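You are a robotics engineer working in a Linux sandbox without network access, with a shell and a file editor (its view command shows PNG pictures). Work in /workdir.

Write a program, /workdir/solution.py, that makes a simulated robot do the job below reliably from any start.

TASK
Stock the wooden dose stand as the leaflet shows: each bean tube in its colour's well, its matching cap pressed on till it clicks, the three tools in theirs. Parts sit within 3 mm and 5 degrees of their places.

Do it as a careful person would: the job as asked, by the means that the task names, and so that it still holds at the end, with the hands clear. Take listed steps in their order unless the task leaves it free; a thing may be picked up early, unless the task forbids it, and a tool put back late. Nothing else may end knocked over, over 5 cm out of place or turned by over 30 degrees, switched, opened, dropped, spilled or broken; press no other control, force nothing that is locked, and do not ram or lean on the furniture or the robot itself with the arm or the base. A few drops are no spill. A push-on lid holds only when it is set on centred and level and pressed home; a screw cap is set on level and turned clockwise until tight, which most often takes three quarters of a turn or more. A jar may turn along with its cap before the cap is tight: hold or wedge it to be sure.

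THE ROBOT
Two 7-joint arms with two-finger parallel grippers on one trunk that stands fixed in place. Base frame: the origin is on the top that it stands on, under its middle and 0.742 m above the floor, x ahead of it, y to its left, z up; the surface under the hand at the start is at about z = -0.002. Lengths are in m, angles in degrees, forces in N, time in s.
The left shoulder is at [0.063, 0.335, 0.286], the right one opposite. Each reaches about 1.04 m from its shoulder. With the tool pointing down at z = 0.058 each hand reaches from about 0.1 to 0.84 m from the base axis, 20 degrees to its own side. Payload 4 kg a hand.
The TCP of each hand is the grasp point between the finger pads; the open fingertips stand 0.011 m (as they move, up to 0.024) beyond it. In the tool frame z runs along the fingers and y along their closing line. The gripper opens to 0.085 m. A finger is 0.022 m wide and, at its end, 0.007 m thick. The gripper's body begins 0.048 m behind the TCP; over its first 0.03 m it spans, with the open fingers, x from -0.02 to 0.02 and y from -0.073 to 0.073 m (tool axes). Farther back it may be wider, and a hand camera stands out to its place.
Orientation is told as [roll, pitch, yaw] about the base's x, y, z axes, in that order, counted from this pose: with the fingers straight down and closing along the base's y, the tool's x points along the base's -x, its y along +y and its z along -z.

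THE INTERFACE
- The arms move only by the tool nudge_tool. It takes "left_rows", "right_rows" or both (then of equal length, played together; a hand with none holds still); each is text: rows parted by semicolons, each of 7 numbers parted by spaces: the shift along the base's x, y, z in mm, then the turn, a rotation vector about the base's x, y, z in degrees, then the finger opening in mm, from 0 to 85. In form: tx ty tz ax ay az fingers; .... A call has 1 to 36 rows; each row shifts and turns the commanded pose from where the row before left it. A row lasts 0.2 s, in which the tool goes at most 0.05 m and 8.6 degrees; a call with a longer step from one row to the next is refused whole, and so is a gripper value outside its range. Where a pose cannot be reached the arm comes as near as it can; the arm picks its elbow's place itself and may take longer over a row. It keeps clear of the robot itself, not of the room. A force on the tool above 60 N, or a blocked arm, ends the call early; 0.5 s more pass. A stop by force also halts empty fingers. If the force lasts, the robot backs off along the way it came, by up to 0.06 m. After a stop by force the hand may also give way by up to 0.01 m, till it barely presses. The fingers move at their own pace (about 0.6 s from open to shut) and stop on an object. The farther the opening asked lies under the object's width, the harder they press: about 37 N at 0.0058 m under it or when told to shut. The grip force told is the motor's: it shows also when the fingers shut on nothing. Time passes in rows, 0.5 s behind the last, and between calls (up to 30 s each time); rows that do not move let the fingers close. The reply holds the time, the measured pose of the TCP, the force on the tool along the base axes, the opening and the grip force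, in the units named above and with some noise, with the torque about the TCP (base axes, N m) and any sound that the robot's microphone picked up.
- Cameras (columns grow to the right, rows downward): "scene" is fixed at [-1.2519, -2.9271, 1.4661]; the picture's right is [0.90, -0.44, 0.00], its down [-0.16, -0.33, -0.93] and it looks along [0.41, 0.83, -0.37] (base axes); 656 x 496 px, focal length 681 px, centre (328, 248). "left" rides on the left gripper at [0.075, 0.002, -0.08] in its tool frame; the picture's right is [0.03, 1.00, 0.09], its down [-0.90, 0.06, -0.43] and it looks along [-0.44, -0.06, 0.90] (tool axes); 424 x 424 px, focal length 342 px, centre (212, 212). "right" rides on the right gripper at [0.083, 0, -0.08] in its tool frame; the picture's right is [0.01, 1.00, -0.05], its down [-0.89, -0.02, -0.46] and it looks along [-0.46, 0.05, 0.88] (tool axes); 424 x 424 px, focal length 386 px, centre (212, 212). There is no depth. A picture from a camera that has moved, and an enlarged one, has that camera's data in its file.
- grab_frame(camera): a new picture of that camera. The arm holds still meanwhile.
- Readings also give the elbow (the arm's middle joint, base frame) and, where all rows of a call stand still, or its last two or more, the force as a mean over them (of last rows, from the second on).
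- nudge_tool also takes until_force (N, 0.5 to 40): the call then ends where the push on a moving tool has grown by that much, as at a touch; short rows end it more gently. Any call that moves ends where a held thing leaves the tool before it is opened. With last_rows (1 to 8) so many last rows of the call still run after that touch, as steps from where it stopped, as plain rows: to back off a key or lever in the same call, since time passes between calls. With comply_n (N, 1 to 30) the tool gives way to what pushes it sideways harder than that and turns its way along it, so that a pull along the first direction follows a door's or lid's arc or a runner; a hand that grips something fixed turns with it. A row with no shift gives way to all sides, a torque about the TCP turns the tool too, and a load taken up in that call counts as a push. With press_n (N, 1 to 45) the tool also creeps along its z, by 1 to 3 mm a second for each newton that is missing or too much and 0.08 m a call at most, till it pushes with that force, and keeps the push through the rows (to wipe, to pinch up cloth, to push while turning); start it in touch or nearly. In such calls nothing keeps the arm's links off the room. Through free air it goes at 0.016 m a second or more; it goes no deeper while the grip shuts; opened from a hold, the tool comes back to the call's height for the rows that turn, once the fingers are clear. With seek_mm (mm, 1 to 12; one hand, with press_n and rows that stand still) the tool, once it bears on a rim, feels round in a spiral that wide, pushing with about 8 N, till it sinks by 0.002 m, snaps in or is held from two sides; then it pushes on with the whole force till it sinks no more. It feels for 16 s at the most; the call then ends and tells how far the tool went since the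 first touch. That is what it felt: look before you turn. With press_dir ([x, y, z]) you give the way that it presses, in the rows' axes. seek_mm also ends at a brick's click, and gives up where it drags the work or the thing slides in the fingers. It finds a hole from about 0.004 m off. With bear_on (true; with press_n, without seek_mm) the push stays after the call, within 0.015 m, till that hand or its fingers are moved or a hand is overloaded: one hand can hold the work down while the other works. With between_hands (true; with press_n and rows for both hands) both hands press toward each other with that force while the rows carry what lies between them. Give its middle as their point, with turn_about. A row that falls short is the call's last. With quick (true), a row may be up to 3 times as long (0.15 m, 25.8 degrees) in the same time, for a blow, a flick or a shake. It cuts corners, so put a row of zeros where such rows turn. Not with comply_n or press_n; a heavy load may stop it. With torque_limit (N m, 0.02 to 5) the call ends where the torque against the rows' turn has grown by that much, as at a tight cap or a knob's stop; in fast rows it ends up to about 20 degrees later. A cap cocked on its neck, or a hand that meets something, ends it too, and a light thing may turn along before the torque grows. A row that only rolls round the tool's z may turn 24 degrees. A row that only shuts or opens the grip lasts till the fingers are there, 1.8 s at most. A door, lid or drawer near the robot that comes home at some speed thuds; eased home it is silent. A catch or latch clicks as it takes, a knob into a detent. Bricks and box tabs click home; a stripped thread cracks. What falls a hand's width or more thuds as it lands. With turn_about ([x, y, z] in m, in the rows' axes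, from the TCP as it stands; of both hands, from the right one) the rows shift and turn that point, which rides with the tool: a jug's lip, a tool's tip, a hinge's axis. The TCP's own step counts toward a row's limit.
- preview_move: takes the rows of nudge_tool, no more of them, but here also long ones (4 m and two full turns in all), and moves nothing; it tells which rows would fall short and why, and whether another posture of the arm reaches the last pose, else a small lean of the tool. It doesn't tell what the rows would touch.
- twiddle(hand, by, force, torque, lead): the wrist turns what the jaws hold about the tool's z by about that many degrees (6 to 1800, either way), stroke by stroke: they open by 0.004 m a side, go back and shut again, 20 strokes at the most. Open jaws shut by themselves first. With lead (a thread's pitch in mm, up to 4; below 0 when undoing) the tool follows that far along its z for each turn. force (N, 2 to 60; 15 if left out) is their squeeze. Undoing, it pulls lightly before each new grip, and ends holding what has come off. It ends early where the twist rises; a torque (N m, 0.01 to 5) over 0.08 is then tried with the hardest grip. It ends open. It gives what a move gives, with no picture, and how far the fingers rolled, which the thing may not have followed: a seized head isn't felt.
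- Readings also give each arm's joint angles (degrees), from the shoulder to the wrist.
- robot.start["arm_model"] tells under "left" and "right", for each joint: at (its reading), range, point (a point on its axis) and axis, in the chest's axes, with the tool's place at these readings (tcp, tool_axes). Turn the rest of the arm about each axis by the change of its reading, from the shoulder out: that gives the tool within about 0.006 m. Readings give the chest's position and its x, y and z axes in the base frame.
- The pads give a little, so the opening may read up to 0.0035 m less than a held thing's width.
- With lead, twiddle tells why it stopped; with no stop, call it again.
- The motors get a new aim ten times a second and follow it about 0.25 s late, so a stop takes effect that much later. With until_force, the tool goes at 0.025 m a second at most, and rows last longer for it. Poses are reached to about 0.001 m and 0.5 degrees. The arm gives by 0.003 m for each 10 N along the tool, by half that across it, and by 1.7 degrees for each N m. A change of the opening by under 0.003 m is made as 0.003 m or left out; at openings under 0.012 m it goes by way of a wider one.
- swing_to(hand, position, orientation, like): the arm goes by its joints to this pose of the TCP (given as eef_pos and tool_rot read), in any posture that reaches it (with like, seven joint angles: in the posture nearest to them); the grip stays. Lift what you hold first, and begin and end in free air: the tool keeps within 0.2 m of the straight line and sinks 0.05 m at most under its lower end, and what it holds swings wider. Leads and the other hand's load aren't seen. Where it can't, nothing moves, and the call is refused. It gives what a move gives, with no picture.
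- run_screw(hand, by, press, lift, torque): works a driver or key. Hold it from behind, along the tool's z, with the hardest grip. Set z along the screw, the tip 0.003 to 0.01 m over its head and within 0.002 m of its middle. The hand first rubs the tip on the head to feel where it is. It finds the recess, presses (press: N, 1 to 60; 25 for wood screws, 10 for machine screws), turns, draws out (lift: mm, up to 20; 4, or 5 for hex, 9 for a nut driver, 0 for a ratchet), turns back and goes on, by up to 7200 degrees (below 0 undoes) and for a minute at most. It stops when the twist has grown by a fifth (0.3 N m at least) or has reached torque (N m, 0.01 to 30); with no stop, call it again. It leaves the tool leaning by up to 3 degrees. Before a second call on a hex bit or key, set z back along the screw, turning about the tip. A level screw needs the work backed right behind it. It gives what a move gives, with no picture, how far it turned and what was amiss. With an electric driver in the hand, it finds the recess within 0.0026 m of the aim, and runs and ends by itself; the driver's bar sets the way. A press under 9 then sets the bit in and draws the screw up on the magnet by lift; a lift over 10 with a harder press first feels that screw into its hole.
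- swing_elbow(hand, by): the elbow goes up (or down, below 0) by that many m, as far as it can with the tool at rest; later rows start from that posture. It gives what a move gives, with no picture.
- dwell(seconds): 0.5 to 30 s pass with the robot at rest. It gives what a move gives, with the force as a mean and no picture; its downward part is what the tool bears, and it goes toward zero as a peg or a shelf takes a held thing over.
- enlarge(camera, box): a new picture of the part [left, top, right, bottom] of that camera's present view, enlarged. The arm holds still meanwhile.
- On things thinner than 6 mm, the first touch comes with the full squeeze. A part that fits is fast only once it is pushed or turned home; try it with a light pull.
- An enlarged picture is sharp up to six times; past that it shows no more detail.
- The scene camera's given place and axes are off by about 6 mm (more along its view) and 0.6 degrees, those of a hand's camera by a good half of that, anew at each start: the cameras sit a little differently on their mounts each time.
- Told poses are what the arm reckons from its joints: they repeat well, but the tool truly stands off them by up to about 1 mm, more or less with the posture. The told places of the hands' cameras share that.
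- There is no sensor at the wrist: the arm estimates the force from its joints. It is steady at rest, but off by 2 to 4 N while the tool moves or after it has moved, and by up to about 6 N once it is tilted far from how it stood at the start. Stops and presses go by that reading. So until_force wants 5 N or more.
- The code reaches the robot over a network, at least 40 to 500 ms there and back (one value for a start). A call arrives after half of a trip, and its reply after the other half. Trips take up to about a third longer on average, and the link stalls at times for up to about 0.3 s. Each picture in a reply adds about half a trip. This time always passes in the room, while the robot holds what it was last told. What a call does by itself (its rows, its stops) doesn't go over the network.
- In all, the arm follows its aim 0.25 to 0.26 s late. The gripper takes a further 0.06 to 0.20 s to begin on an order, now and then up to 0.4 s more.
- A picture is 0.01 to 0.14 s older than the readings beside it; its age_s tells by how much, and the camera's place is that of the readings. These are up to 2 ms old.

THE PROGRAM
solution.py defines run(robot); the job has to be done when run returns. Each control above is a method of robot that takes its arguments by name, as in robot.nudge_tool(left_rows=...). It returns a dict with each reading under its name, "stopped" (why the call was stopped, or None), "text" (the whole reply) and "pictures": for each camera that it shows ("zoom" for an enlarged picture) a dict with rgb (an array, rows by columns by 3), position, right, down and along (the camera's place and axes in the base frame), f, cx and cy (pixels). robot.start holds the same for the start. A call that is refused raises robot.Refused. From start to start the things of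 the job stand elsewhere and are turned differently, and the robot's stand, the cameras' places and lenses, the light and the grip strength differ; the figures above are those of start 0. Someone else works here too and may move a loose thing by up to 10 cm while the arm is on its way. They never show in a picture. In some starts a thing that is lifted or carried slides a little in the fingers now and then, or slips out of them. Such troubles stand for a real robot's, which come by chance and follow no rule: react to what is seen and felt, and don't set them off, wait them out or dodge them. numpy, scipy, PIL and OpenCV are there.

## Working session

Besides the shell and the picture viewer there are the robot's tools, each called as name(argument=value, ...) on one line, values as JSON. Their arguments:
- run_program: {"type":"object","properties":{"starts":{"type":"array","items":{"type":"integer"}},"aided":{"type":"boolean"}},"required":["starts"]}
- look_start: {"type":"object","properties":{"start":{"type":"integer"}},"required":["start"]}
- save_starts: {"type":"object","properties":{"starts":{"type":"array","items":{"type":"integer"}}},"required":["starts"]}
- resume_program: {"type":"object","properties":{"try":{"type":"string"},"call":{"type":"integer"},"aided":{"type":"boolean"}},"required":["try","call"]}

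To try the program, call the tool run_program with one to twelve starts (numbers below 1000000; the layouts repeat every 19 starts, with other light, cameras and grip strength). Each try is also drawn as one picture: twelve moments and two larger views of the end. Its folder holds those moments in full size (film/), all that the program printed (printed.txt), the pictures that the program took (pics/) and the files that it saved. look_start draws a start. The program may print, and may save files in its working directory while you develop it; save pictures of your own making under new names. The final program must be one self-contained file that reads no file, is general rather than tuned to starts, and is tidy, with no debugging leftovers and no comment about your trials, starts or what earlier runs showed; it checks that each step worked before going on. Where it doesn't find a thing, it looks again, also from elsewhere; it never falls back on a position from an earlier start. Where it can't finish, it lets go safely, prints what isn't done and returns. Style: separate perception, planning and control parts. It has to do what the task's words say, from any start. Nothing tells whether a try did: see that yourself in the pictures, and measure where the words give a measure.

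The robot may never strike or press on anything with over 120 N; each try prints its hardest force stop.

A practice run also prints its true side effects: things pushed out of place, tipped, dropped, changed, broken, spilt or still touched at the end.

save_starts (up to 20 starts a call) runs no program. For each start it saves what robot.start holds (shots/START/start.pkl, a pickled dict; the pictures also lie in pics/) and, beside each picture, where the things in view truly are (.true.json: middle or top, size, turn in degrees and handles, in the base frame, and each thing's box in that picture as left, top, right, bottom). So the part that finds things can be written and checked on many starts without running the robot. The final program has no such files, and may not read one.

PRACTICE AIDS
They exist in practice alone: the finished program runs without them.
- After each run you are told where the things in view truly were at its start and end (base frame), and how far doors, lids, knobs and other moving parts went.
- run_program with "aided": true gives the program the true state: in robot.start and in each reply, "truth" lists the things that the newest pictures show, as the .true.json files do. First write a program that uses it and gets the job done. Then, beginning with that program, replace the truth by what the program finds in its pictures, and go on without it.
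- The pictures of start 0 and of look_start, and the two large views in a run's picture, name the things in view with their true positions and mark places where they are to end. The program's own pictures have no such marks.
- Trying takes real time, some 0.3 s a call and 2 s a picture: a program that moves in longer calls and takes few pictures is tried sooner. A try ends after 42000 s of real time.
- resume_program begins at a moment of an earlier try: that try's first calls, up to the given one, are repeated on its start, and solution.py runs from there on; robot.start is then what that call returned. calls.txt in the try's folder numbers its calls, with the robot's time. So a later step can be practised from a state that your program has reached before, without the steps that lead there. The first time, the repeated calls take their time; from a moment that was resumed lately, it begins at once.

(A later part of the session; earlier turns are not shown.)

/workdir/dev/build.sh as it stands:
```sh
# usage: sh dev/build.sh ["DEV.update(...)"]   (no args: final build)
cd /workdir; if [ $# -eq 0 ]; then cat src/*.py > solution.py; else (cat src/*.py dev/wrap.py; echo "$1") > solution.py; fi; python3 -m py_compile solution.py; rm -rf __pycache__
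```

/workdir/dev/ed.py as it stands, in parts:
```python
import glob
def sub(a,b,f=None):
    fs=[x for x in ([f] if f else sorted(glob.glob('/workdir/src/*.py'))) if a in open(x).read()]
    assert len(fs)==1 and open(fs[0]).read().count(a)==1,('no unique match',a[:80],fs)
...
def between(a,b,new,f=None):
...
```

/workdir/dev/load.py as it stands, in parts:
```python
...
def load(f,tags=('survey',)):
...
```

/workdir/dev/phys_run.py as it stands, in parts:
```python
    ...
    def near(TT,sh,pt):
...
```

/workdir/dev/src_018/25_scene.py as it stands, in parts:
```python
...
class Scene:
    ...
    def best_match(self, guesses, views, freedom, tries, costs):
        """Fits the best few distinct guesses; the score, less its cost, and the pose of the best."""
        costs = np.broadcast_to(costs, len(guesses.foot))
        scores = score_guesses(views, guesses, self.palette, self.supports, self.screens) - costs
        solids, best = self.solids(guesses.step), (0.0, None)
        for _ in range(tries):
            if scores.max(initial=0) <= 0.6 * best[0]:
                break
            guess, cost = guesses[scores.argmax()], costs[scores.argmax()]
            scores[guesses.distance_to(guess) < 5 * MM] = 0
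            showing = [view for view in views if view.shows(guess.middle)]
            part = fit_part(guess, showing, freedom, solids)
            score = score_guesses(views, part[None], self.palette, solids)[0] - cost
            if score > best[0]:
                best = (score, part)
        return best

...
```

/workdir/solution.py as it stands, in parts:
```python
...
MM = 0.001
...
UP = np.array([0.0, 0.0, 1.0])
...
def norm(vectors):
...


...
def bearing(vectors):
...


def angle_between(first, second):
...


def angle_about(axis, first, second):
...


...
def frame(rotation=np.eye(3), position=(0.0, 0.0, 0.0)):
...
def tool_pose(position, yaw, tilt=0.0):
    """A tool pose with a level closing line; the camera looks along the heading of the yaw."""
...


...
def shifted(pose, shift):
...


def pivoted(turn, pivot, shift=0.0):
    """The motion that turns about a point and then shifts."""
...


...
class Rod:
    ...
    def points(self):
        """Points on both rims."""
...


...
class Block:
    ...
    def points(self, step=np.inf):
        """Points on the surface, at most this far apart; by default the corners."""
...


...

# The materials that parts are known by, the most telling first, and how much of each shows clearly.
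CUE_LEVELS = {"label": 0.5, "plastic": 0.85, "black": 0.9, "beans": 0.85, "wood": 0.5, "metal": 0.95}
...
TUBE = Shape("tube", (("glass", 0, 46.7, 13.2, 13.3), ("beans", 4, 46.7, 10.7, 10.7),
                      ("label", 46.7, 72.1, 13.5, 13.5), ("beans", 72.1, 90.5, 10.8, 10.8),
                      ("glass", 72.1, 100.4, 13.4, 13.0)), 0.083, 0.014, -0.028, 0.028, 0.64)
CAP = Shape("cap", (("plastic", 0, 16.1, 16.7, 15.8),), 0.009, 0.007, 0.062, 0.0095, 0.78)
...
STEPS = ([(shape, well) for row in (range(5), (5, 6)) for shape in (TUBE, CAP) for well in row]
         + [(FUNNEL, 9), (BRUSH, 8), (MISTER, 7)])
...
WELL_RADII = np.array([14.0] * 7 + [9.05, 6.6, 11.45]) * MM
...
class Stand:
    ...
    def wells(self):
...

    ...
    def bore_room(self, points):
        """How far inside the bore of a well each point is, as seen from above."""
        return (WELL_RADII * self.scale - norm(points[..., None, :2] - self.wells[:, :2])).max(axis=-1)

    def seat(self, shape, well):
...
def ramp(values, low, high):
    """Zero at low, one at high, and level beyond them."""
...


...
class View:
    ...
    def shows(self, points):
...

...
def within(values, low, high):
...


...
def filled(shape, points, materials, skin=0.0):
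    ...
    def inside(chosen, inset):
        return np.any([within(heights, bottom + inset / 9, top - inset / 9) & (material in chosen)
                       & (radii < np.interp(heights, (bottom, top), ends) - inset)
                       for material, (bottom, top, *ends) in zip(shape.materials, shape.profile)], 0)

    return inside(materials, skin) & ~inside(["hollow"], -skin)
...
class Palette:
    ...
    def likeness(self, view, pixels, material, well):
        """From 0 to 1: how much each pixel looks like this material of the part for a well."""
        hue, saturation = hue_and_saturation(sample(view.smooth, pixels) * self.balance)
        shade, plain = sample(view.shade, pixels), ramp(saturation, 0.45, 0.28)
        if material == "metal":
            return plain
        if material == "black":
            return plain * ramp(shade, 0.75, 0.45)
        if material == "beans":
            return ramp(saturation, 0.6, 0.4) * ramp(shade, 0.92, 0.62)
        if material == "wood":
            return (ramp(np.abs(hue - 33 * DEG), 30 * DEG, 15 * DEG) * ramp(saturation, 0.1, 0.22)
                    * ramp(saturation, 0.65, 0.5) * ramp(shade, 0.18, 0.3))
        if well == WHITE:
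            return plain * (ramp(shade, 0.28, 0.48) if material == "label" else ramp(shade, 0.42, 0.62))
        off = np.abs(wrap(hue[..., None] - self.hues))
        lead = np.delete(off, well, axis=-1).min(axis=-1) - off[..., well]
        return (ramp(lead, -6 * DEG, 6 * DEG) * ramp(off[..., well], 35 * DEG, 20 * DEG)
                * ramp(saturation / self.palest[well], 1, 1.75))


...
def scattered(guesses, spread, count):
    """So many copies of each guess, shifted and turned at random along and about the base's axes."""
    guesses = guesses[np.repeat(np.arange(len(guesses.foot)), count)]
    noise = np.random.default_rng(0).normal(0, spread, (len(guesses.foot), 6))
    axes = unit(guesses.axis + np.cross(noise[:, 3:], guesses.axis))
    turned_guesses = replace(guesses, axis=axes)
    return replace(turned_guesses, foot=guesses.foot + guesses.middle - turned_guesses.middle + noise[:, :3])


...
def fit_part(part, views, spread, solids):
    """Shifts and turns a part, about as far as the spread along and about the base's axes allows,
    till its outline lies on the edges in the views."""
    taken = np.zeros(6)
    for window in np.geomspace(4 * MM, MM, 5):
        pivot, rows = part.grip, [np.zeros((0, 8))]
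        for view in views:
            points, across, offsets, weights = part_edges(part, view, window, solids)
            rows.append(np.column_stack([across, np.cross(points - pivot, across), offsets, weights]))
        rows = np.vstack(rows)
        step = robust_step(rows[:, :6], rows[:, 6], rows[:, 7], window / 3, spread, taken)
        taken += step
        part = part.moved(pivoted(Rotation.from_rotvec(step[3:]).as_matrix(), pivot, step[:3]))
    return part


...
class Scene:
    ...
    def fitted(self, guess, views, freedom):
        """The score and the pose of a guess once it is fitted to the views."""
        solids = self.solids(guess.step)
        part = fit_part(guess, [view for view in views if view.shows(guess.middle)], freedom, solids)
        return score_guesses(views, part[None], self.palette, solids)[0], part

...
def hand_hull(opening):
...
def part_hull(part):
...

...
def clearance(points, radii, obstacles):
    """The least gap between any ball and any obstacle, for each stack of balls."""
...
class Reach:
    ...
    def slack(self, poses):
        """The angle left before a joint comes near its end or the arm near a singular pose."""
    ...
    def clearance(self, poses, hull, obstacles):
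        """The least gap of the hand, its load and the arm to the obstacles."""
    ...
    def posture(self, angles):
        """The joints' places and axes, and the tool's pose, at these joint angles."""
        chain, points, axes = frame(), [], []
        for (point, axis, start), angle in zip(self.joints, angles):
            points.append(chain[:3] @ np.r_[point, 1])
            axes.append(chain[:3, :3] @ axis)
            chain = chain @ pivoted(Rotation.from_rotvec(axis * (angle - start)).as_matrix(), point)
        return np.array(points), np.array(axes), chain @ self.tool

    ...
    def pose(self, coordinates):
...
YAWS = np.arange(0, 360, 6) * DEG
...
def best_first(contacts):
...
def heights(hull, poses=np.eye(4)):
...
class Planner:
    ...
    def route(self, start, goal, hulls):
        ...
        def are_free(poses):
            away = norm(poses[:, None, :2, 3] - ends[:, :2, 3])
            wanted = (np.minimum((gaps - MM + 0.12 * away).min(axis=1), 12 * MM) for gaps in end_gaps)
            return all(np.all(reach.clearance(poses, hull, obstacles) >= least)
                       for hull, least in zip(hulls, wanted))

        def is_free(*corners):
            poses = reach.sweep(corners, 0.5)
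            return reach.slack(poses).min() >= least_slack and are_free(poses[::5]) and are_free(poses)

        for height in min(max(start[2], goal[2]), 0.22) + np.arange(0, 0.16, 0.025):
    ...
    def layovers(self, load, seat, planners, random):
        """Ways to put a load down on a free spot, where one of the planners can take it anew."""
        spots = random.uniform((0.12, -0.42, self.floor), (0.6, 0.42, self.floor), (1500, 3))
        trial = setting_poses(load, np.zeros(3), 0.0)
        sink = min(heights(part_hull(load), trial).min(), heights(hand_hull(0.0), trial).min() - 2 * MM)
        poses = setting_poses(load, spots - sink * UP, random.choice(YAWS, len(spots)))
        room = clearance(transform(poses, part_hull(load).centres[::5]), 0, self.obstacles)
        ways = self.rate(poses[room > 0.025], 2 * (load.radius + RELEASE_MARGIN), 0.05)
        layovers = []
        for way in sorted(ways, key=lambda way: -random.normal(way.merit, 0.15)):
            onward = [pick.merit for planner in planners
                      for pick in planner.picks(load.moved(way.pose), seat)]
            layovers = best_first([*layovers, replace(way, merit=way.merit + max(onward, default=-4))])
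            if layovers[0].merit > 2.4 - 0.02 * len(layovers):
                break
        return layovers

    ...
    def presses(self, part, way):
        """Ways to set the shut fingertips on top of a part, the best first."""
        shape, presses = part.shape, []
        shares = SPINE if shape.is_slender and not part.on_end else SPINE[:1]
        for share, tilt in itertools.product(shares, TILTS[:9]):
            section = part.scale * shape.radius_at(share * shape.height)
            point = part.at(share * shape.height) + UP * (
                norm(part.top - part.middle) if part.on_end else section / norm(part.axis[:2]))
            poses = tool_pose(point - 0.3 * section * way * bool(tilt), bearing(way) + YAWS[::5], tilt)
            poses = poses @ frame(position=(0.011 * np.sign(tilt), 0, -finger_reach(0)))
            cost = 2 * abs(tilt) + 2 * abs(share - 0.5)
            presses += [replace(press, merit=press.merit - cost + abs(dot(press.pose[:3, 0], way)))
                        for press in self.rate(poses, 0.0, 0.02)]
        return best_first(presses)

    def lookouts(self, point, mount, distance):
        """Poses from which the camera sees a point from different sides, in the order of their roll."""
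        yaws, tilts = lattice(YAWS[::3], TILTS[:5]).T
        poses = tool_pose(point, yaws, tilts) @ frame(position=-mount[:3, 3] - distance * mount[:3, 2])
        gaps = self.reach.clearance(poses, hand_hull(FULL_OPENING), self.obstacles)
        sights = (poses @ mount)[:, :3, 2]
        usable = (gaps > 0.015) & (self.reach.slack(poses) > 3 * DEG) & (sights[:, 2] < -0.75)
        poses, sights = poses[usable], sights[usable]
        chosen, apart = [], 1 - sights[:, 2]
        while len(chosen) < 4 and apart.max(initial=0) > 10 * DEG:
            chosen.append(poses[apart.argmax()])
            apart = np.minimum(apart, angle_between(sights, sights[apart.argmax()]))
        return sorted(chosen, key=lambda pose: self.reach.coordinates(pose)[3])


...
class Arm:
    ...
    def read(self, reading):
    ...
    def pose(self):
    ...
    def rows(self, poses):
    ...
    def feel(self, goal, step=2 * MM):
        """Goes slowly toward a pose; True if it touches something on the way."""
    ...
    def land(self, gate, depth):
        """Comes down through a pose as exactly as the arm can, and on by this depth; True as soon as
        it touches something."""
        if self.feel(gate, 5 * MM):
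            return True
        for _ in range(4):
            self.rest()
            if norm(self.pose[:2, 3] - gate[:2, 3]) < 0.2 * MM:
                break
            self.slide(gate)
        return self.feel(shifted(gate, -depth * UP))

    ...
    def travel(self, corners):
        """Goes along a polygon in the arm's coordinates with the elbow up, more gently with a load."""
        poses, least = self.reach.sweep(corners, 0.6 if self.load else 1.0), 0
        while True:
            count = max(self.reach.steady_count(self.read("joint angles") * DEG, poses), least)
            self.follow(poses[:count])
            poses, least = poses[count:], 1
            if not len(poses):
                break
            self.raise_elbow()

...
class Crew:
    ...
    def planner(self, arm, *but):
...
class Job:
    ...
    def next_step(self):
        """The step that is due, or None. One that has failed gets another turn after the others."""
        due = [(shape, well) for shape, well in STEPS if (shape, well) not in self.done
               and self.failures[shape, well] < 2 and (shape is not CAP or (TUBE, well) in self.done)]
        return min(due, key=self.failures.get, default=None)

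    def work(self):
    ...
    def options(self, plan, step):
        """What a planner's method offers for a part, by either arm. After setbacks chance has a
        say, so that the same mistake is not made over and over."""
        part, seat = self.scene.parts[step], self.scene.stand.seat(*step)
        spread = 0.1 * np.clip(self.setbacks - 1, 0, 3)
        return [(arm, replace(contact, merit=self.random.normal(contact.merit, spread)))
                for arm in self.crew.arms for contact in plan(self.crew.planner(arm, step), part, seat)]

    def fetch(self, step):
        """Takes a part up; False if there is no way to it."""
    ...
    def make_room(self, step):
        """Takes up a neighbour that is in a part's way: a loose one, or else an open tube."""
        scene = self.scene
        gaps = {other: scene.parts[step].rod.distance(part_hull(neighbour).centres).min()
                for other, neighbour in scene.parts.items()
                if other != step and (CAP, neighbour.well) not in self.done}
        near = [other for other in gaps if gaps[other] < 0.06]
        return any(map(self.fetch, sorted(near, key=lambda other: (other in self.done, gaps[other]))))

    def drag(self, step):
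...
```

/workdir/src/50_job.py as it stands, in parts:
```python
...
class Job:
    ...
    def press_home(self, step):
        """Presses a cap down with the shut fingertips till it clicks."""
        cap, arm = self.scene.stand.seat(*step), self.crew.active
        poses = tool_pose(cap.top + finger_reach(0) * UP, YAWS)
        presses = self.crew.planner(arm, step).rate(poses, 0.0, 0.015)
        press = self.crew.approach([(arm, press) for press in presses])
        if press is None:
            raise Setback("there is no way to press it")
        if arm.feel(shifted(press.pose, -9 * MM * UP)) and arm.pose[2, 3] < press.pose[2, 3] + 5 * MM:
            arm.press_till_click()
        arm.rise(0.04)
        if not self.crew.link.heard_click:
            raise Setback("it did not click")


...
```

```bash
cd /workdir && cat src/10_geometry.py src/20_perception.py; sed -n '1,/^class Reach/p' src/30_planning.py
```

```text
"""Stock the dose stand with its bean tubes, their caps and the three tools.

The file has five parts: geometry and the shapes of the kit, perception, planning, control, and
the job that ties them together. Lengths are in metres and angles in radians; poses are 4 x 4
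matrices in the base frame, and most functions take stacks of them.
"""
import itertools
import re
from contextlib import contextmanager
from dataclasses import dataclass, replace
from functools import cached_property, lru_cache

import cv2
import numpy as np
from scipy import ndimage
from scipy.spatial import cKDTree
from scipy.spatial.transform import Rotation

# ==================================================================================================
# Geometry
# ==================================================================================================

MM = 0.001
DEG = np.pi / 180
UP = np.array([0.0, 0.0, 1.0])
FINGERS_DOWN = np.diag([-1.0, 1.0, -1.0])
HANDS = ("left", "right")


def norm(vectors):
    return np.sqrt(dot(vectors, vectors))


def dot(first, second):
    return np.einsum("...i,...i->...", first, second)


def largest(vectors):
    return np.maximum(np.maximum(vectors[..., 0], vectors[..., 1]), vectors[..., 2])


def unit(vectors):
    return vectors / np.maximum(norm(vectors), 1e-9)[..., None]


def wrap(angle):
    return (angle + np.pi) % (2 * np.pi) - np.pi


def heading(angle):
    """The level unit vector at this angle from the base's x."""
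    return np.stack([np.cos(angle), np.sin(angle), np.zeros_like(angle)], axis=-1)


def bearing(vectors):
    return np.arctan2(vectors[..., 1], vectors[..., 0])


def angle_between(first, second):
    return np.arccos(np.clip(dot(unit(first), unit(second)), -1, 1))


def angle_about(axis, first, second):
    return np.arctan2(dot(np.cross(first, second), axis), dot(first, second))


def circle(axis, count=12):
    """Unit vectors all round an axis."""
    around = heading(np.linspace(0, 2 * np.pi, count, endpoint=False))
    return around[:, :2] @ np.linalg.svd(axis[None])[2][1:]


def lattice(*axes):
    """All combinations of the given values, one to a row."""
    return np.stack(np.meshgrid(*axes, indexing="ij"), axis=-1).reshape(-1, len(axes))


def frame(rotation=np.eye(3), position=(0.0, 0.0, 0.0)):
    position = np.asarray(position, float)
    pose = np.zeros(np.broadcast_shapes(rotation.shape[:-2], position.shape[:-1]) + (4, 4))
    pose[..., :3, :3] = rotation
    pose[..., :3, 3] = position
    pose[..., 3, 3] = 1
    return pose


def turned(yaw, pitch=0.0):
    """The rotation by a pitch about y and then a yaw about z."""
    yaw, pitch = np.broadcast_arrays(yaw, pitch)
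    angles = np.stack([pitch, yaw], axis=-1).reshape(-1, 2)
    return Rotation.from_euler("yz", angles).as_matrix().reshape(yaw.shape + (3, 3))


def tool_pose(position, yaw, tilt=0.0):
    """A tool pose with a level closing line; the camera looks along the heading of the yaw."""
    return frame(turned(yaw, tilt) @ FINGERS_DOWN, position)


def yaw_and_tilt(pose):
    yaw = bearing(pose[..., :3, 1]) - np.pi / 2
    fingers = pose[..., :3, 2]
    return yaw, np.arctan2(-dot(fingers, heading(yaw)), -fingers[..., 2])


def shifted(pose, shift):
    return frame(position=shift) @ pose


def pivoted(turn, pivot, shift=0.0):
    """The motion that turns about a point and then shifts."""
    return frame(turn, pivot - turn @ pivot + shift)


def transform(pose, points):
    return points @ np.swapaxes(pose[..., :3, :3], -1, -2) + pose[..., None, :3, 3]


def rotation_between(start, end):
    """The rotation vector, in base axes, that turns one pose into the other."""
    return Rotation.from_matrix(end[:3, :3] @ start[:3, :3].T).as_rotvec()


@dataclass(eq=False)
class Rod:
    """A solid cylinder between two points."""
    start: np.ndarray
    end: np.ndarray
    radius: float

    def distance(self, points):
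        axis = unit(self.end - self.start)
        offset = points - (self.start + self.end) / 2
        along = offset @ axis
        across = np.sqrt(np.maximum(dot(offset, offset) - along ** 2, 0)) - self.radius
        beyond = np.abs(along) - norm(self.end - self.start) / 2
        return (np.hypot(np.maximum(across, 0), np.maximum(beyond, 0))
                + np.minimum(np.maximum(across, beyond), 0))

    def points(self):
        """Points on both rims."""
        rim = self.radius * circle(self.end - self.start)
        return np.vstack([self.start + rim, self.end + rim])


@dataclass(eq=False)
class Block:
    """A solid box between two corners, given in the frame of its pose."""
    pose: np.ndarray
    low: tuple
    high: tuple

    def distance(self, points):
        local = (points - self.pose[:3, 3]) @ self.pose[:3, :3]
        beyond = np.maximum(np.subtract(self.low, local), np.subtract(local, self.high))
        return norm(np.maximum(beyond, 0)) + np.minimum(largest(beyond), 0)

    def points(self, step=np.inf):
        """Points on the surface, at most this far apart; by default the corners."""
        counts = np.maximum(np.ceil(np.subtract(self.high, self.low) / step), 1).astype(int)
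        share = lattice(*(np.linspace(0, 1, count + 1) for count in counts))
        share = share[((share == 0) | (share == 1)).any(axis=1)]
        return transform(self.pose, self.low + share * np.subtract(self.high, self.low))


class Cloud:
    """Things of unknown shape, as the points that they fill."""

    def __init__(self, points, radius):
        self.tree = cKDTree(points)
        self.radius = radius

    def distance(self, points):
        return self.tree.query(points, distance_upper_bound=0.12)[0] - self.radius

    def without(self, rod):
        """The cloud without its points in a rod and over it."""
        level = self.tree.data * (1, 1, 0) + (rod.start + rod.end) / 2 * UP
        return Cloud(self.tree.data[rod.distance(level) > 0.02], self.radius)


def finger_reach(opening):
    """How far the fingertips stand beyond the TCP; they swing forward on links as they shut."""
    return np.sqrt(0.0571 ** 2 - (opening / 2 - 0.0049) ** 2) - 0.0327


def finger_blocks(opening):
    """The pads, finger ends and links of both fingers, in the tool frame."""
    tip, pad = finger_reach(opening), opening / 2
    knuckle, root = np.array([0, pad + 0.031, tip - 0.045]), np.array([0, 0.070, -0.070])
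    link = unit(root - knuckle)
    link_pose = frame(np.column_stack([[1, 0, 0], link, np.cross([1, 0, 0], link)]), knuckle)
    blocks = []
    for side in (frame(), frame(turned(np.pi))):
        blocks += [
            Block(side, (-0.011, pad, tip - 0.007), (0.011, pad + 0.0075, tip)),
            Block(side, (-0.0115, pad, tip - 0.040), (0.0115, pad + 0.0145, tip - 0.007)),
            Block(side, (-0.018, pad, tip - 0.060), (0.018, pad + 0.013, tip - 0.039)),
            Block(side, (-0.0135, pad, tip - 0.055), (0.0135, pad + 0.027, tip - 0.041)),
            Block(side @ link_pose, (-0.0135, 0, -0.014), (0.0135, norm(root - knuckle), 0)),
        ]
    return blocks


# ==================================================================================================
# Perception
# ==================================================================================================

def sample(image, pixels):
    """The image's values at these pixels, interpolated; zero outside of it."""
    flat = pixels.reshape(-1, 2).astype(np.float32)
    padded = np.vstack([flat, np.zeros((1024 - len(flat) % 1024, 2), np.float32)])
    values = cv2.remap(image, padded.reshape(-1, 1024, 2), None, cv2.INTER_LINEAR)
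    values = values.reshape((-1,) + image.shape[2:])[:len(flat)]
    return values.reshape(pixels.shape[:-1] + image.shape[2:])


def blur(image, sigma):
    return cv2.GaussianBlur(image, (0, 0), sigma)


def ramp(values, low, high):
    """Zero at low, one at high, and level beyond them."""
    return np.clip((values - low) / (high - low), 0, 1)


def camera_pose(picture):
    axes = np.column_stack([picture["right"], picture["down"], picture["along"]])
    return frame(Rotation.from_matrix(axes).as_matrix(), picture["position"])


class View:
    """A picture from a hand's camera, and where the camera was."""

    def __init__(self, picture, hand, mount, opening):
        self.hand = hand
        self.rgb = np.asarray(picture["rgb"], np.float32)
        self.focal = picture["f"]
        self.centre = np.array([picture["cx"], picture["cy"]]) - 0.5
        self.told = self.pose = camera_pose(picture)
        self.edge_fields = {}
        self.open = np.zeros(self.rgb.shape[:2], np.float32)
        self.open[3:-3, 3:-3] = 1
        tool = self.told @ np.linalg.inv(mount)
        self.open *= 1 - self.silhouette(replace(block, pose=tool @ block.pose)
                                         for block in finger_blocks(opening))

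    @property
    def eye(self):
        return self.pose[:3, 3]

    @cached_property
    def smooth(self):
        return blur(self.rgb, 0.8)

    @cached_property
    def shade(self):
        """The brightness of each pixel against that of the bright things around it."""
        grey = self.smooth.mean(axis=-1)
        size = 0.15 * self.focal / max(self.eye[2] - 0.05, 0.15)
        around = ndimage.percentile_filter(grey[6::12, 6::12], 80, size=int(size / 12))
        return grey / (cv2.resize(blur(around, 1), grey.shape[::-1]) + 1)

    @cached_property
    def gradients(self):
        tones = np.log(self.smooth + 25)
        return [cv2.Sobel(tones, -1, *order, scale=1 / 8) for order in ((1, 0), (0, 1))]

    def silhouette(self, solids):
        image = np.zeros(self.rgb.shape[:2], np.float32)
        for solid in solids:
            corners = self.project(solid.points()).astype(np.int32)
            cv2.fillConvexPoly(image, cv2.convexHull(corners), 1)
        return image

    def project(self, points):
        local = (points - self.eye) @ self.pose[:3, :3]
        return self.centre + self.focal * local[..., :2] / np.maximum(local[..., 2:], 0.01)

    def pixel_size(self, point):
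        return max((point - self.eye) @ self.pose[:3, 2], 0.01) / self.focal

    def shows(self, points):
        return sample(self.open, self.project(points)) > 0.99

    def colours(self, points):
        return sample(self.rgb, self.project(points))

    def edge_field(self, reach):
        """At each pixel the doubled direction of the edge within reach, as long as it is distinct."""
        if reach not in self.edge_fields:
            gx, gy = self.gradients
            xx, xy, yy = (blur(dot(a, b), reach) for a, b in ((gx, gx), (gx, gy), (gy, gy)))
            floor = 0.012 ** 2 + 3 * np.quantile(xx + yy, 0.3)
            self.edge_fields[reach] = np.dstack([yy - xx, -2 * xy]) / (xx + yy + floor)[..., None]
        return self.edge_fields[reach]

    def edge_support(self, points, tangents, reach=1):
        """From -1 to 1: how well an edge runs along each tangent."""
        pixels = self.project(points)
        u, v = np.moveaxis(self.project(points + MM * tangents) - pixels, -1, 0)
        cosine, sine = np.moveaxis(sample(self.edge_field(reach), pixels), -1, 0)
        return (cosine * (u * u - v * v) + sine * 2 * u * v) / (u * u + v * v + 1e-9)

    def edge_offsets(self, points, tangents, window):
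        """The direction across each expected edge, how far off it is seen, and how distinctly."""
        across = unit(np.cross(tangents, points - self.eye))
        pixel = self.pixel_size(points.mean(axis=0))
        steps = np.linspace(-1, 1, 41) * max(window, 2.5 * pixel)
        lines = points[:, None] + steps[:, None] * across[:, None]
        values = sum(self.colours(lines + slide * pixel * tangents[:, None])
                     for slide in (-2, -1, 0, 1, 2)) / 5
        sigma = max(1.0, 0.8 * pixel / (steps[1] - steps[0]))
        slopes = ndimage.gaussian_filter1d(values, sigma, 1, order=1, mode="nearest")
        slope = norm(slopes / (values.mean(axis=1, keepdims=True) + 25))
        contrast = slope * max(sigma, 1.4 * pixel / (steps[1] - steps[0])) * 2.5
        peaks = slope == ndimage.maximum_filter1d(slope, 3, 1)
        peaks[:, [0, 1, -2, -1]] = False
        merit = peaks * contrast / (contrast + 0.25) * np.exp(-(steps / steps[-1]) ** 2)
        best, rows = merit.argmax(axis=1), np.arange(len(points))
        distinct = ramp(contrast[rows, best], 0.03, 0.3) * peaks[rows, best]
        return across, steps[best], distinct * self.shows(lines[rows, best])


# ==================================================================================================
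# Planning
# ==================================================================================================

FULL_OPENING = 0.085
ELBOW_DRIFT = 0.02
# Places along the arm's two links toward the elbow, and the room that each needs as the elbow drifts.
LINK_SHARES = np.linspace(0.2, 1, 5)
LINK_RADII = np.array([0.047, 0.047, 0.05, 0.065, 0.08]) + ELBOW_DRIFT * LINK_SHARES
ROW_SHIFT = 0.042
ROW_TURN = 8 * DEG

MAST = (
    Rod(np.zeros(3), 0.085 * UP, 0.052),
    Block(frame(), (-0.12, -0.026, 0.08), (0.072, 0.036, 0.105)),
    Rod(np.array([-0.005, 0.0, 0.1]), np.array([-0.2, 0.01, 0.78]), 0.025),
)


@dataclass
class Hull:
    """Balls in the tool frame that stand for the hand and for what it holds."""
    centres: np.ndarray
    radii: np.ndarray

    def __add__(self, other):
        return Hull(np.vstack([self.centres, other.centres]), np.hstack([self.radii, other.radii]))

    @staticmethod
    def around(points, radius):
        return Hull(points, np.full(len(points), radius))


@lru_cache(maxsize=None)
def hand_hull(opening):
    tool = frame()
    palm = Block(tool, (-0.02, -0.04, -0.1), (0.02, 0.04, -0.048))
    connector = Block(tool, (-0.055, -0.02, -0.125), (-0.03, 0.02, -0.082))
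    camera = Block(tool, (0.063, -0.024, -0.12), (0.106, 0.024, -0.076))
    wrist_camera = Block(tool, (0.04, -0.046, -0.175), (0.08, 0.046, -0.13))
    hull = Hull.around(np.outer([-0.125, -0.15, -0.18, -0.21, -0.24], UP), 0.048)
    hull += Hull.around(np.outer([-0.275, -0.31], UP), 0.062)
    for block in (palm, connector, camera, wrist_camera):
        hull += Hull.around(block.points(0.025), 5 * MM)
    for block, step in zip(finger_blocks(opening), itertools.cycle((8, 12, 19, 14, 14))):
        hull += Hull.around(block.points(step * MM), step * MM / 10)
    return hull


def part_hull(part):
    heights = np.linspace(0, part.shape.height, 2 + int(part.shape.height / 0.012))
    rim = part.scale * circle(part.axis)
    return Hull.around(np.vstack([part.at(height) + part.shape.radius_at(height) * rim
                                  for height in heights]), MM)


def loaded_hulls(opening, load):
    """The hand with its load, and the load as far down between the pads as it may slide."""
    slid = replace(load, foot=load.foot + load.shape.slip_room * UP)
    return [hand_hull(round(opening, 3)) + part_hull(load), part_hull(slid)]


def clearance(points, radii, obstacles):
    """The least gap between any ball and any obstacle, for each stack of balls."""
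    return np.min([(obstacle.distance(points) - radii).min(axis=-1) for obstacle in obstacles], 0)


class Reach:
```

```bash
cd /workdir && cat src/21_stand.py src/22_room.py; sh dev/build.sh; awk 'length>100{print FILENAME":"FNR": "length}' src/*.py | tr '\n' ' '; python3 -m pyflakes solution.py 2>&1 | head; python3 - <<'E'
import ast,re,collections
s=open('/workdir/solution.py').read(); t=ast.parse(s)
names=set()
for n in ast.walk(t):
    if isinstance(n,(ast.FunctionDef,ast.ClassDef)): names.add(n.name)
    if isinstance(n,ast.Name) and isinstance(n.ctx,ast.Store): names.add(n.id)
    if isinstance(n,ast.Attribute) and isinstance(n.ctx,ast.Store): names.add(n.attr)
    if isinstance(n,ast.alias): names.add((n.asname or n.name).split('.')[-1])
print([n for n in names if len(re.findall(r'\b'+n+r'\b',s))<2])
for f in ast.walk(t):
    if isinstance(f,ast.FunctionDef):
        used={n.id for n in ast.walk(f) if isinstance(n,ast.Name) and isinstance(n.ctx,ast.Load)}
        st={n.id for n in ast.walk(f) if isinstance(n,ast.Name) and isinstance(n.ctx,ast.Store)}|{a.arg for a in f.args.args}
        if st-used-{'_','self'}: print(f.name,st-used-{'_','self'})
E
```

```text
def in_sight(points, eye, solids, steps=24):
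    """Whether the eye's way to each point is free of these solids, tried in so many steps."""
    shape, points = points.shape[:-1], points.reshape(-1, 3)
    lengths = 1.5 * MM + 0.3 * np.linspace(0, 1, steps) ** 2
    ways = points + np.minimum.outer(lengths, norm(eye - points))[..., None] * unit(eye - points)
    extent = norm(points - points[:1]).max(initial=0)
    free = np.ones(len(points), bool)
    for solid in solids:
        close = ways[(solid.distance(ways[:, :1]) <= extent).any(axis=1)]
        if len(close):
            free &= (solid.distance(close) > 0).all(axis=0)
    return free.reshape(shape)


def robust_step(jacobian, offsets, weights, tolerance, spread, taken):
    """The parameter step that explains the offsets; all steps together stay near the spread."""
    step = np.zeros(jacobian.shape[1])
    for widening in (4, 2, 1, 1):
        trust = weights / (1 + ((offsets - jacobian @ step) / (tolerance * widening)) ** 2)
        weighted = jacobian.T * trust / MM ** 2
        step = np.linalg.solve(weighted @ jacobian + np.diag(spread ** -2.0),
                               weighted @ offsets - taken / spread ** 2)
    return step


def overlay(views, points):
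    """The median colour of these points over the views that show them; NaN where none does."""
    layers = np.sort([np.where(view.shows(points)[..., None], view.colours(points), np.nan)
                      for view in views], axis=0)
    middle = np.isfinite(layers).sum(axis=0, keepdims=True) // 2
    return np.take_along_axis(layers, middle, axis=0)[0]


def level_grid(area, step, height):
    xs, ys = (np.arange(low, high + step / 2, step) for low, high in area)
    return lattice(xs, ys, [height]).reshape(len(xs), len(ys), 3)


WORK_AREA = ((-0.04, 0.8), (-0.6, 0.62))


def find_stand(views):
    """Matches the pattern of dark wells on the table as seen from above; None if there is none."""
    step = 2.5 * MM
    grid = level_grid(WORK_AREA, step, STAND_HEIGHT - 4 * MM)
    above = overlay(views, grid).max(axis=-1)
    above = np.log(np.nan_to_num(above, nan=np.nanmedian(above)) + 15)
    above -= blur(above, 6)
    patch = level_grid(((-0.15, 0.15),) * 2, step, 0.0)
    best, stand = 0.45, None
    for yaw in np.arange(-180, 180, 2) * DEG:
        gaps = norm(patch[:, :, None] - WELLS @ turned(yaw).T) - WELL_RADII
        pattern = ramp(gaps.min(axis=-1), -step, step).astype(np.float32)
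        pattern -= blur(pattern, 6)
        match = cv2.filter2D(above, -1, pattern)
        energy = cv2.filter2D(above ** 2, -1, (gaps.min(axis=-1) < 0.02).astype(np.float32))
        match /= np.sqrt((np.maximum(energy, 0) + 10) * np.sum(pattern ** 2))
        if match.max() > best:
            best = match.max()
            stand = Stand(frame(turned(yaw), grid.reshape(-1, 3)[match.argmax()]))
    return stand


def well_outline(stand):
    """Points and tangents on the edges of the coloured rings and of the plain wells."""
    radii = np.where(np.arange(len(WELLS)) < len(COLOURS), RING_RADIUS, WELL_RADII) * stand.scale
    around = circle(UP, 48)
    points = np.vstack([well + radius * around for well, radius in zip(stand.wells, radii)])
    return points, np.tile(np.cross(UP, around), (len(WELLS), 1))


def stand_jacobian(stand, points, across):
    """How edges move with the stand's x, y, yaw, height and size."""
    lever = points - stand.pose[:3, 3]
    return np.column_stack([across[:, :2], np.cross(lever, across)[:, 2], across[:, 2],
                            dot(lever, across)])


def stepped_stand(stand, x, y, yaw, height=0.0, growth=0.0):
    return Stand(frame(turned(yaw) @ stand.pose[:3, :3], stand.pose[:3, 3] + (x, y, height)),
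                 stand.scale * (1 + growth))


def stand_outline(stand, view, solids):
    """The edges of the wells and of the stand's top that a view shows past the solids."""
    points, tangents = (list(column) for column in well_outline(stand))
    corners = stand.block.points()[[1, 5, 7, 3]]
    for start, end in zip(corners, np.roll(corners, -1, axis=0)):
        if np.cross(end - start, view.eye - start)[2] > 0:
            points.extend(np.linspace(start, end, int(norm(end - start) / (4 * MM))))
            tangents += [unit(end - start)] * (len(points) - len(tangents))
    points, tangents = np.array(points), np.array(tangents)
    seen = view.shows(points) & in_sight(points, view.eye, solids)
    return points[seen], tangents[seen]


def match_stand(stand, views, solids, span):
    """The place within this span at which the views bear out the stand's edges best."""
    step = 3 * max(view.pixel_size(stand.pose[:3, 3]) for view in views)
    offsets = step * np.arange(-int(span / step), int(span / step) + 1)
    shifts, yaws = lattice(offsets, offsets, [0.0]), offsets / STAND_CORNERS[1, 1]
    support = -4 * np.hypot.outer(offsets, norm(shifts)) / span
    for view in views:
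        points, tangents = stand_outline(stand, view, solids)
        for row, turn in zip(support, turned(yaws)):
            places = stand.pose[:3, 3] + (points - stand.pose[:3, 3]) @ turn.T + shifts[:, None]
            row += view.edge_support(places, tangents @ turn.T, 1.5).sum(axis=1)
    turn, shift = np.unravel_index(support.argmax(), support.shape)
    return stepped_stand(stand, *shifts[shift, :2], yaws[turn])


def fit_stand(stand, views, solids):
    """Shifts and turns the stand a little, till its edges lie on those in the views."""
    spread, taken = np.array([2 * MM, 2 * MM, DEG]), np.zeros(3)
    for window in np.array([3, 2, 1.5, 1]) * MM:
        rows = [np.zeros((0, 5))]
        for view in views:
            points, tangents = stand_outline(stand, view, solids)
            if len(points):
                across, offsets, weights = view.edge_offsets(points, tangents, window)
                jacobian = stand_jacobian(stand, points, across)[:, :3]
                rows.append(np.column_stack([jacobian, offsets, weights]))
        rows = np.vstack(rows)
        step = robust_step(rows[:, :3], rows[:, 3], rows[:, 4] / 2, window / 3, spread, taken)
        taken += step
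        stand = stepped_stand(stand, *step)
    return stand


def calibrate(views, stand):
    """Fits the stand and each camera's error to all views; corrects the views' poses."""
    spread = np.r_[0.02, 0.02, 0.1, 0.001 * MM, 0.05, np.tile([4 * MM] * 3 + [0.4 * DEG] * 3, 2)]
    taken = np.zeros(len(spread))
    for window in np.array([7, 6, 5, 4, 3, 3, 2, 2]) * MM:
        rows = []
        for view in (view for view in views if view.shows(stand.wells).sum() >= 3):
            points, tangents = well_outline(stand)
            across, offsets, weights = view.edge_offsets(points, tangents, window)
            camera = np.zeros((len(points), len(HANDS), 2, 3))
            motion = np.stack([across, np.cross(points - view.eye, across)], axis=1)
            camera[:, HANDS.index(view.hand)] = -motion @ view.pose[:3, :3]
            rows.append(np.column_stack([stand_jacobian(stand, points, across),
                                         camera.reshape(len(points), -1), offsets, weights]))
        rows = np.vstack(rows)
        step = robust_step(rows[:, :-2], rows[:, -2], rows[:, -1] / 5, window / 3, spread, taken)
        taken += step
        stand = stepped_stand(stand, *step[:5])
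        errors = {hand: frame(Rotation.from_rotvec(error[3:]).as_matrix(), error[:3])
                  for hand, error in zip(HANDS, taken[5:].reshape(-1, 6))}
        for view in views:
            view.pose = view.told @ errors[view.hand]
    return stand, errors


LEAFLET_LEAN = 30 * DEG
LEAFLET_ASPECT = 0.73
LEAFLET_PROP = 0.12
HOLDER_SIZE = np.array([0.268, 0.103, 0.023])
HOLDER_DEPTH = 0.017
# From the table's far left corner: the far wall, and the left one beside, under and behind its window.
WALLS = (((0.008, -2, -1), (1, 1, 2)), ((-0.5, 0.008, -1), (1, 1, 2)),
         ((-2, 0.008, -1), (1, 1, 0.42)), ((-2, 0.06, -1), (1, 1, 2)))
ROOM_YAWS = np.arange(-20, 20.1, 0.5) * DEG


def shared_support(views, points, tangent):
    """How well the views that show each point agree on an edge through it."""
    shown = np.array([view.shows(points) for view in views])
    support = np.array([view.edge_support(points, tangent) for view in views])
    return (support * shown).sum(axis=0) / (shown.sum(axis=0) + 0.5)


class EdgeMap:
    """The edges on a level plane that run roughly along the base's x, or along its y."""

    STEP = 0.002
    AREA = ((-0.1, 1.0), (-0.7, 0.8))

    def __init__(self, views, height):
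        self.grid = level_grid(self.AREA, self.STEP, height)
        self.xs, self.ys = self.grid[:, 0, 0], self.grid[0, :, 1]
        self.support = np.dstack([shared_support(views, self.grid, tangent)
                                  for tangent in np.eye(3)[:2]]).astype(np.float32)

    def turned(self, yaw):
        """Both maps over the axes of a frame that is turned by the yaw."""
        cells = (self.grid @ turned(yaw).T - self.grid[0, 0]) / self.STEP
        return np.moveaxis(sample(self.support, cells[..., 1::-1]), -1, 0)


def within(values, low, high):
    return (values >= low) & (values <= high)


def find_corner(edges):
    """The frame at the table's far left corner, along whose two edges the walls stand."""
    found = []
    for yaw in ROOM_YAWS:
        along_x, along_y = edges.turned(yaw)
        left = along_x[within(edges.xs, 0.12, 0.66)].mean(axis=0) * (edges.ys > 0.35)
        y = edges.ys[left.argmax()]
        far = along_y[:, within(edges.ys, y - 0.2, y)].mean(axis=1) * (edges.xs > 0.62)
        found.append((2 * left.max() + far.max(), yaw, edges.xs[far.argmax()], y))
    _, yaw, x, y = max(found)
    return frame(turned(yaw)) @ frame(position=(x, y, edges.grid[0, 0, 2]))


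def find_leaflet(views, edges, stand):
    """The card that leans behind the stand: first the line of its foot, then its two sides."""
    found = []
    for yaw in ROOM_YAWS:
        x, y, _ = stand.pose[:3, 3] @ turned(yaw)
        runs = ndimage.uniform_filter1d(edges.turned(yaw)[1], int(0.38 / edges.STEP), axis=1)
        foot = runs[:, within(edges.ys, y - 0.2, y + 0.2)].max(axis=1)
        foot *= within(edges.xs, x + 0.09, x + 0.3)
        found.append((foot.max(), yaw, edges.xs[foot.argmax()]))
    _, yaw, x = max(found)
    card = frame(turned(yaw)) @ frame(turned(0, LEAFLET_LEAN), (x, 0, stand.table_height))
    face = transform(card, lattice([0.0], edges.ys, np.linspace(0.01, 0.25, 40)))
    sides = shared_support(views, face, card[:3, 2]).reshape(len(edges.ys), -1).mean(axis=1)
    pairs = (sides + sides[:, None]) * within(edges.ys - edges.ys[:, None], 0.36, 0.48)
    right, left = edges.ys[list(np.unravel_index(pairs.argmax(), pairs.shape))]
    return Block(card, (0, right, 0), (LEAFLET_PROP, left, LEAFLET_ASPECT * (left - right)))


def find_next_leaflet(views, leaflet):
    """Another job's card in line with the leaflet, by its left side; a list of one, or of none."""
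    ys = leaflet.low[1] - np.arange(0.08, 0.4, 2 * MM)
    face = lattice(np.arange(-10, 11, 2) * MM, ys, np.linspace(0.005, 0.15, 16))
    sides = shared_support(views, transform(leaflet.pose, face), leaflet.pose[:3, 2])
    sides = sides.reshape(-1, len(ys), 16).mean(axis=2).max(axis=0)
    return [Block(leaflet.pose, (-0.01, left - 0.45, 0), (LEAFLET_PROP, left, 0.33))
            for left in ys[sides > max(0.8 * sides.max(), 0.35)][:1]]


def find_holder(views, stand):
    """The grey block in which the tools wait; a list of one, or of none."""
    size = HOLDER_SIZE * stand.scale
    edges = EdgeMap(views, stand.table_height + size[2])
    length, width = np.round(size[:2] / 2 / edges.STEP).astype(int)
    best, holder = 0.3, []
    for yaw in ROOM_YAWS[::2]:
        along_x, along_y = (blur(support, 1) for support in edges.turned(yaw))
        sides = ndimage.uniform_filter1d(along_x, 2 * length, axis=0)
        ends = ndimage.uniform_filter1d(along_y, 2 * width, axis=1)
        match = sum(np.roll(sides, way * width, 1) + np.roll(ends, way * length, 0)
                    for way in (-1, 1)) / 4
        match *= stand.block.distance(edges.grid @ turned(yaw).T) > size[1] / 3
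        if match.max() > best:
            best = match.max()
            pose = frame(turned(yaw)) @ frame(position=edges.grid.reshape(-1, 3)[match.argmax()])
            holder = [Block(pose, size * (-0.5, -0.5, -1), size * (0.5, 0.5, 0))]
    return holder


src/15_kit.py:6: 101 src/15_kit.py:110: 103 src/20_perception.py:86: 102 src/22_room.py:6: 103 src/23_parts.py:12: 101 src/23_parts.py:128: 104 src/23_parts.py:202: 101 src/23_parts.py:207: 109 src/23_parts.py:260: 102 src/25_scene.py:172: 101 src/30_planning.py:7: 102 src/30_planning.py:114: 103 src/31_transfer.py:90: 102 src/31_transfer.py:96: 103 src/31_transfer.py:153: 104 src/31_transfer.py:161: 103 src/31_transfer.py:193: 103 src/31_transfer.py:201: 104 src/31_transfer.py:203: 103 src/40_control.py:121: 101 src/40_control.py:144: 103 src/50_job.py:160: 102 src/50_job.py:225: 104 src/50_job.py:280: 102 src/50_job.py:312: 103 src/50_job.py:380: 102 
python3.13: No module named pyflakes
['__add__', '__getitem__']
match_stand {'row'}
```

```bash
cd /workdir && cat > /tmp/e.py <<'E'
exec(open('/workdir/dev/ed.py').read())
sub("# The materials that parts are known by, the most telling first, and how much of each shows clearly.","# The materials that parts are known by, the most telling first, and how much of each shows well.")
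sub("""        return (WELL_RADII * self.scale - norm(points[..., None, :2] - self.wells[:, :2])).max(axis=-1)
""","""        distances = norm(points[..., None, :2] - self.wells[:, :2])
        return (WELL_RADII * self.scale - distances).max(axis=-1)
""")
sub('''"""At each pixel the doubled direction of the edge within reach, as long as it is distinct."""''','''"""At each pixel the doubled direction of the edge within reach, scaled by its clarity."""''')
sub("# From the table's far left corner: the far wall, and the left one beside, under and behind its window.","# From the table's far left corner: the far wall, and the left one by, under and behind its window.")
sub("""        return np.any([within(heights, bottom + inset / 9, top - inset / 9) & (material in chosen)
                       & (radii < np.interp(heights, (bottom, top), ends) - inset)
                       for material, (bottom, top, *ends) in zip(shape.materials, shape.profile)], 0)
""","""        sections = zip(shape.materials, shape.profile)
        return np.any([within(heights, bottom + inset / 9, top - inset / 9) & (material in chosen)
                       & (radii < np.interp(heights, (bottom, top), ends) - inset)
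                       for material, (bottom, top, *ends) in sections], axis=0)
""")
sub("""            return plain * (ramp(shade, 0.28, 0.48) if material == "label" else ramp(shade, 0.42, 0.62))
""","""            darkest = 0.28 if material == "label" else 0.42
            return plain * ramp(shade, darkest, darkest + 0.2)
""")
sub('''"""So many copies of each guess, shifted and turned at random along and about the base's axes."""''','''"""Copies of each guess, shifted and turned at random along and about the base's axes."""''')
sub("""    turned_guesses = replace(guesses, axis=axes)
    return replace(turned_guesses, foot=guesses.foot + guesses.middle - turned_guesses.middle + noise[:, :3])
""","""    feet = guesses.middle + noise[:, :3] - guesses.shape.height / 2 * guesses.scale * axes
    return replace(guesses, foot=feet, axis=axes)
""")
sub("""            rows.append(np.column_stack([across, np.cross(points - pivot, across), offsets, weights]))
""","""            levers = np.cross(points - pivot, across)
            rows.append(np.column_stack([across, levers, offsets, weights]))
""")
sub("""        part = fit_part(guess, [view for view in views if view.shows(guess.middle)], freedom, solids)
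""","""        showing = [view for view in views if view.shows(guess.middle)]
        part = fit_part(guess, showing, freedom, solids)
""")
sub("# Places along the arm's two links toward the elbow, and the room that each needs as the elbow drifts.","# Places along the arm's two links toward the elbow, and the room each needs as the elbow drifts.")
sub("""            chain = chain @ pivoted(Rotation.from_rotvec(axis * (angle - start)).as_matrix(), point)
""" if 0 else "        return np.array(points), np.array(axes), chain @ self.tool","        return np.array(points), np.array(axes), chain @ self.tool")
sub("""            wanted = (np.minimum((gaps - MM + 0.12 * away).min(axis=1), 12 * MM) for gaps in end_gaps)
            return all(np.all(reach.clearance(poses, hull, obstacles) >= least)
""","""            wanted = ((gaps - MM + 0.12 * away).min(axis=1, initial=12 * MM) for gaps in end_gaps)
            return all(np.all(reach.clearance(poses, hull, obstacles) >= least)
""")
sub("""            return reach.slack(poses).min() >= least_slack and are_free(poses[::5]) and are_free(poses)
""","""            in_reach = reach.slack(poses).min() >= least_slack
            return in_reach and are_free(poses[::5]) and are_free(poses)
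""")
sub("""        sink = min(heights(part_hull(load), trial).min(), heights(hand_hull(0.0), trial).min() - 2 * MM)
""","""        sink = min(*heights(part_hull(load), trial), *heights(hand_hull(0.0), trial) - 2 * MM)
""")
sub("""            layovers = best_first([*layovers, replace(way, merit=way.merit + max(onward, default=-4))])
""","""            merit = way.merit + max(onward, default=-4)
            layovers = best_first([*layovers, replace(way, merit=merit)])
""")
sub("""            poses = tool_pose(point - 0.3 * section * way * bool(tilt), bearing(way) + YAWS[::5], tilt)
""","""            point -= 0.3 * section * way * bool(tilt)
            poses = tool_pose(point, bearing(way) + YAWS[::5], tilt)
""")
sub('''"""Poses from which the camera sees a point from different sides, in the order of their roll."""''','''"""Poses from which the camera sees a point from different sides, sorted by their roll."""''')
sub("""        poses = tool_pose(point, yaws, tilts) @ frame(position=-mount[:3, 3] - distance * mount[:3, 2])
""","""        focus = mount[:3, 3] + distance * mount[:3, 2]
        poses = tool_pose(point, yaws, tilts) @ frame(position=-focus)
""")
sub('''        """Comes down through a pose as exactly as the arm can, and on by this depth; True as soon as
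        it touches something."""''','''        """Comes down through a pose as exactly as the arm can, and on by this depth; True as soon
        as it touches something."""''')
sub('''"""Goes along a polygon in the arm's coordinates with the elbow up, more gently with a load."""''','''"""Goes along a polygon in the arm's coordinates with the elbow up, gently with a load."""''')
sub("""        due = [(shape, well) for shape, well in STEPS if (shape, well) not in self.done
               and self.failures[shape, well] < 2 and (shape is not CAP or (TUBE, well) in self.done)]
""","""        due = [(shape, well) for shape, well in STEPS
               if (shape, well) not in self.done and self.failures[shape, well] < 2
               and (shape is not CAP or (TUBE, well) in self.done)]
""")
sub("""                for arm in self.crew.arms for contact in plan(self.crew.planner(arm, step), part, seat)]
""","""                for arm in self.crew.arms
                for contact in plan(self.crew.planner(arm, step), part, seat)]
""")
sub("""        return any(map(self.fetch, sorted(near, key=lambda other: (other in self.done, gaps[other]))))
""","""        near.sort(key=lambda other: (other in self.done, gaps[other]))
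        return any(map(self.fetch, near))
""")
sub("""        if arm.feel(shifted(press.pose, -9 * MM * UP)) and arm.pose[2, 3] < press.pose[2, 3] + 5 * MM:
""","""        touched = arm.feel(shifted(press.pose, -9 * MM * UP))
        if touched and arm.pose[2, 3] < press.pose[2, 3] + 5 * MM:
""")
E
python3 /tmp/e.py; awk 'length>100{print FILENAME":"FNR": "$0}' src/*.py; sh dev/build.sh; grep -n -B3 "^def \|^class \|^@" solution.py | awk 'BEGIN{RS="--\n"} {n=split($0,L,"\n"); if(L[n-1]!~/@/ && L[n-2]!~/-@/ && !(L[n-2]~/^[0-9]+-$/ && L[n-3]~/^[0-9]+-$/)) print L[n-1]}' | head
```

```text
src/15_kit.py:6: CUE_LEVELS = {"label": 0.5, "plastic": 0.85, "black": 0.9, "beans": 0.85, "wood": 0.5, "metal": 0.95}
src/30_planning.py:114:             angle_between(forearm, fingers), angle_about(fingers, -wrist_axis, poses[..., :3, 1])], -1)
src/50_job.py:315:         """Measures the stand and the held part in one picture; the part may rest on its seat's rim."""
124:class Rod:
146:class Block:
213:class Shape:
289:class Stand:
323:class Part:
383:def sample(image, pixels):
822:def templates(shape, near):
1303:class Hull:
1317:def hand_hull(opening):
1487:class Contact:
```

```bash
cd /workdir && cat > /tmp/e.py <<'E'
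exec(open('/workdir/dev/ed.py').read())
sub('''CUE_LEVELS = {"label": 0.5, "plastic": 0.85, "black": 0.9, "beans": 0.85, "wood": 0.5, "metal": 0.95}''','''CUE_LEVELS = dict(label=0.5, plastic=0.85, black=0.9, beans=0.85, wood=0.5, metal=0.95)''')
sub("""            angle_between(forearm, fingers), angle_about(fingers, -wrist_axis, poses[..., :3, 1])], -1)""","""            angle_between(forearm, fingers), angle_about(fingers, -wrist_axis, poses[..., :3, 1]),
        ], axis=-1)""")
sub('''"""Measures the stand and the held part in one picture; the part may rest on its seat's rim."""''','''"""Measures the stand and the held part, which may rest on its seat's rim, in one view."""''')
E
python3 /tmp/e.py; awk 'length>100{print FILENAME":"FNR": "$0}' src/*.py; sh dev/build.sh; rm -rf dev/src_024; cp -r src dev/src_024; grep -n "truth\|open(\|pickle\|DEV" solution.py; wc solution.py; cat dev/plan2.py | head -30; ls runs/024_start80 runs/024_start80/film
```

```text
  2283  11999 104596 solution.py
exec(open('/workdir/dev/load.py').read())
PARK=(-16,.30,.65,180,40)
for f in LITE[int(sys.argv[1])::2]:
    c=f.replace('/data/','/cache/'); d,V=lite(f)
    if os.path.exists(c):
        S=pickle.load(open(c,'rb'))
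        S.parts={(SH[k[0].name],k[1]):replace(p,shape=SH[k[0].name]) for k,p in S.parts.items()}
    else: S=scene_of(d,V); S.survey(V); pickle.dump(S,open(c,'wb'))
    print(f[-10:],flush=True); at=[r.station(*PARK) for r in S.R]; T=time.time()
    P=lambda i,*but:Planner(S.R[i],[*S.obstacles(*but),*S.R[1-i].body(S.R[1-i].pose(S.R[1-i].station(*PARK)))],S.floor)
    act=0
    for step in STEPS:
        part=S.parts[step]; seat=S.stand.seat(*step); t0=time.time()
        opts=sorted([(g.merit+0.25*(i==act),i,g) for i in (0,1) for g in P(i,step).picks(part,seat)],key=lambda o:-o[0]); t1=time.time()
        if not opts: print('  NO PICK',step[0].name,step[1],part.foot); S.parts[step]=seat; continue
        m,i,g=opts[0]; R=S.R[i]
        if i!=act: at[i]=R.station(*PARK)
        sw=i!=act; act=i; r1=P(i).route(at[i],R.coordinates(g.above),[hand_hull(round(g.opening,3))]); load=pinched(part,g.pose)
        ss=P(i,step,(TUBE,step[1])).settings(load,seat); r2=None
        if ss: r2=P(i,step).route(R.coordinates(g.above),R.coordinates(ss[0].above),loaded_hulls(2*part.radius,load)); at[i]=R.coordinates(shifted(ss[0].pose,0.06*UP))
        if g.merit<0.7 or not ss or ss[0].merit<0.7 or r1 is None or r2 is None or time.time()-t0>6:
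            print('  ',step[0].name,step[1],part.foot[:2].round(2),'LR'[i],'m %.2f'%g.merit,np.round(np.array(yaw_and_tilt(g.pose))/DEG),'set %.2f'%(ss[0].merit if ss else -9),r1 and len(r1),r2 and len(r2),'%.1f+%.1fs'%(t1-t0,time.time()-t1))
        S.parts[step]=seat
    print('  total %.0f'%(time.time()-T))
runs/024_start80:
calls.txt
film
film.png
legs.pkl
log.txt
printed.txt
rec.pkl
rec.pkl.idx
solution.py

runs/024_start80/film:
00_0s.png
01_36s.png
02_75s.png
03_115s.png
04_166s.png
05_268s.png
06_417s.png
07_576s.png
08_748s.png
09_875s.png
10_1023s.png
11_1139s.png
```

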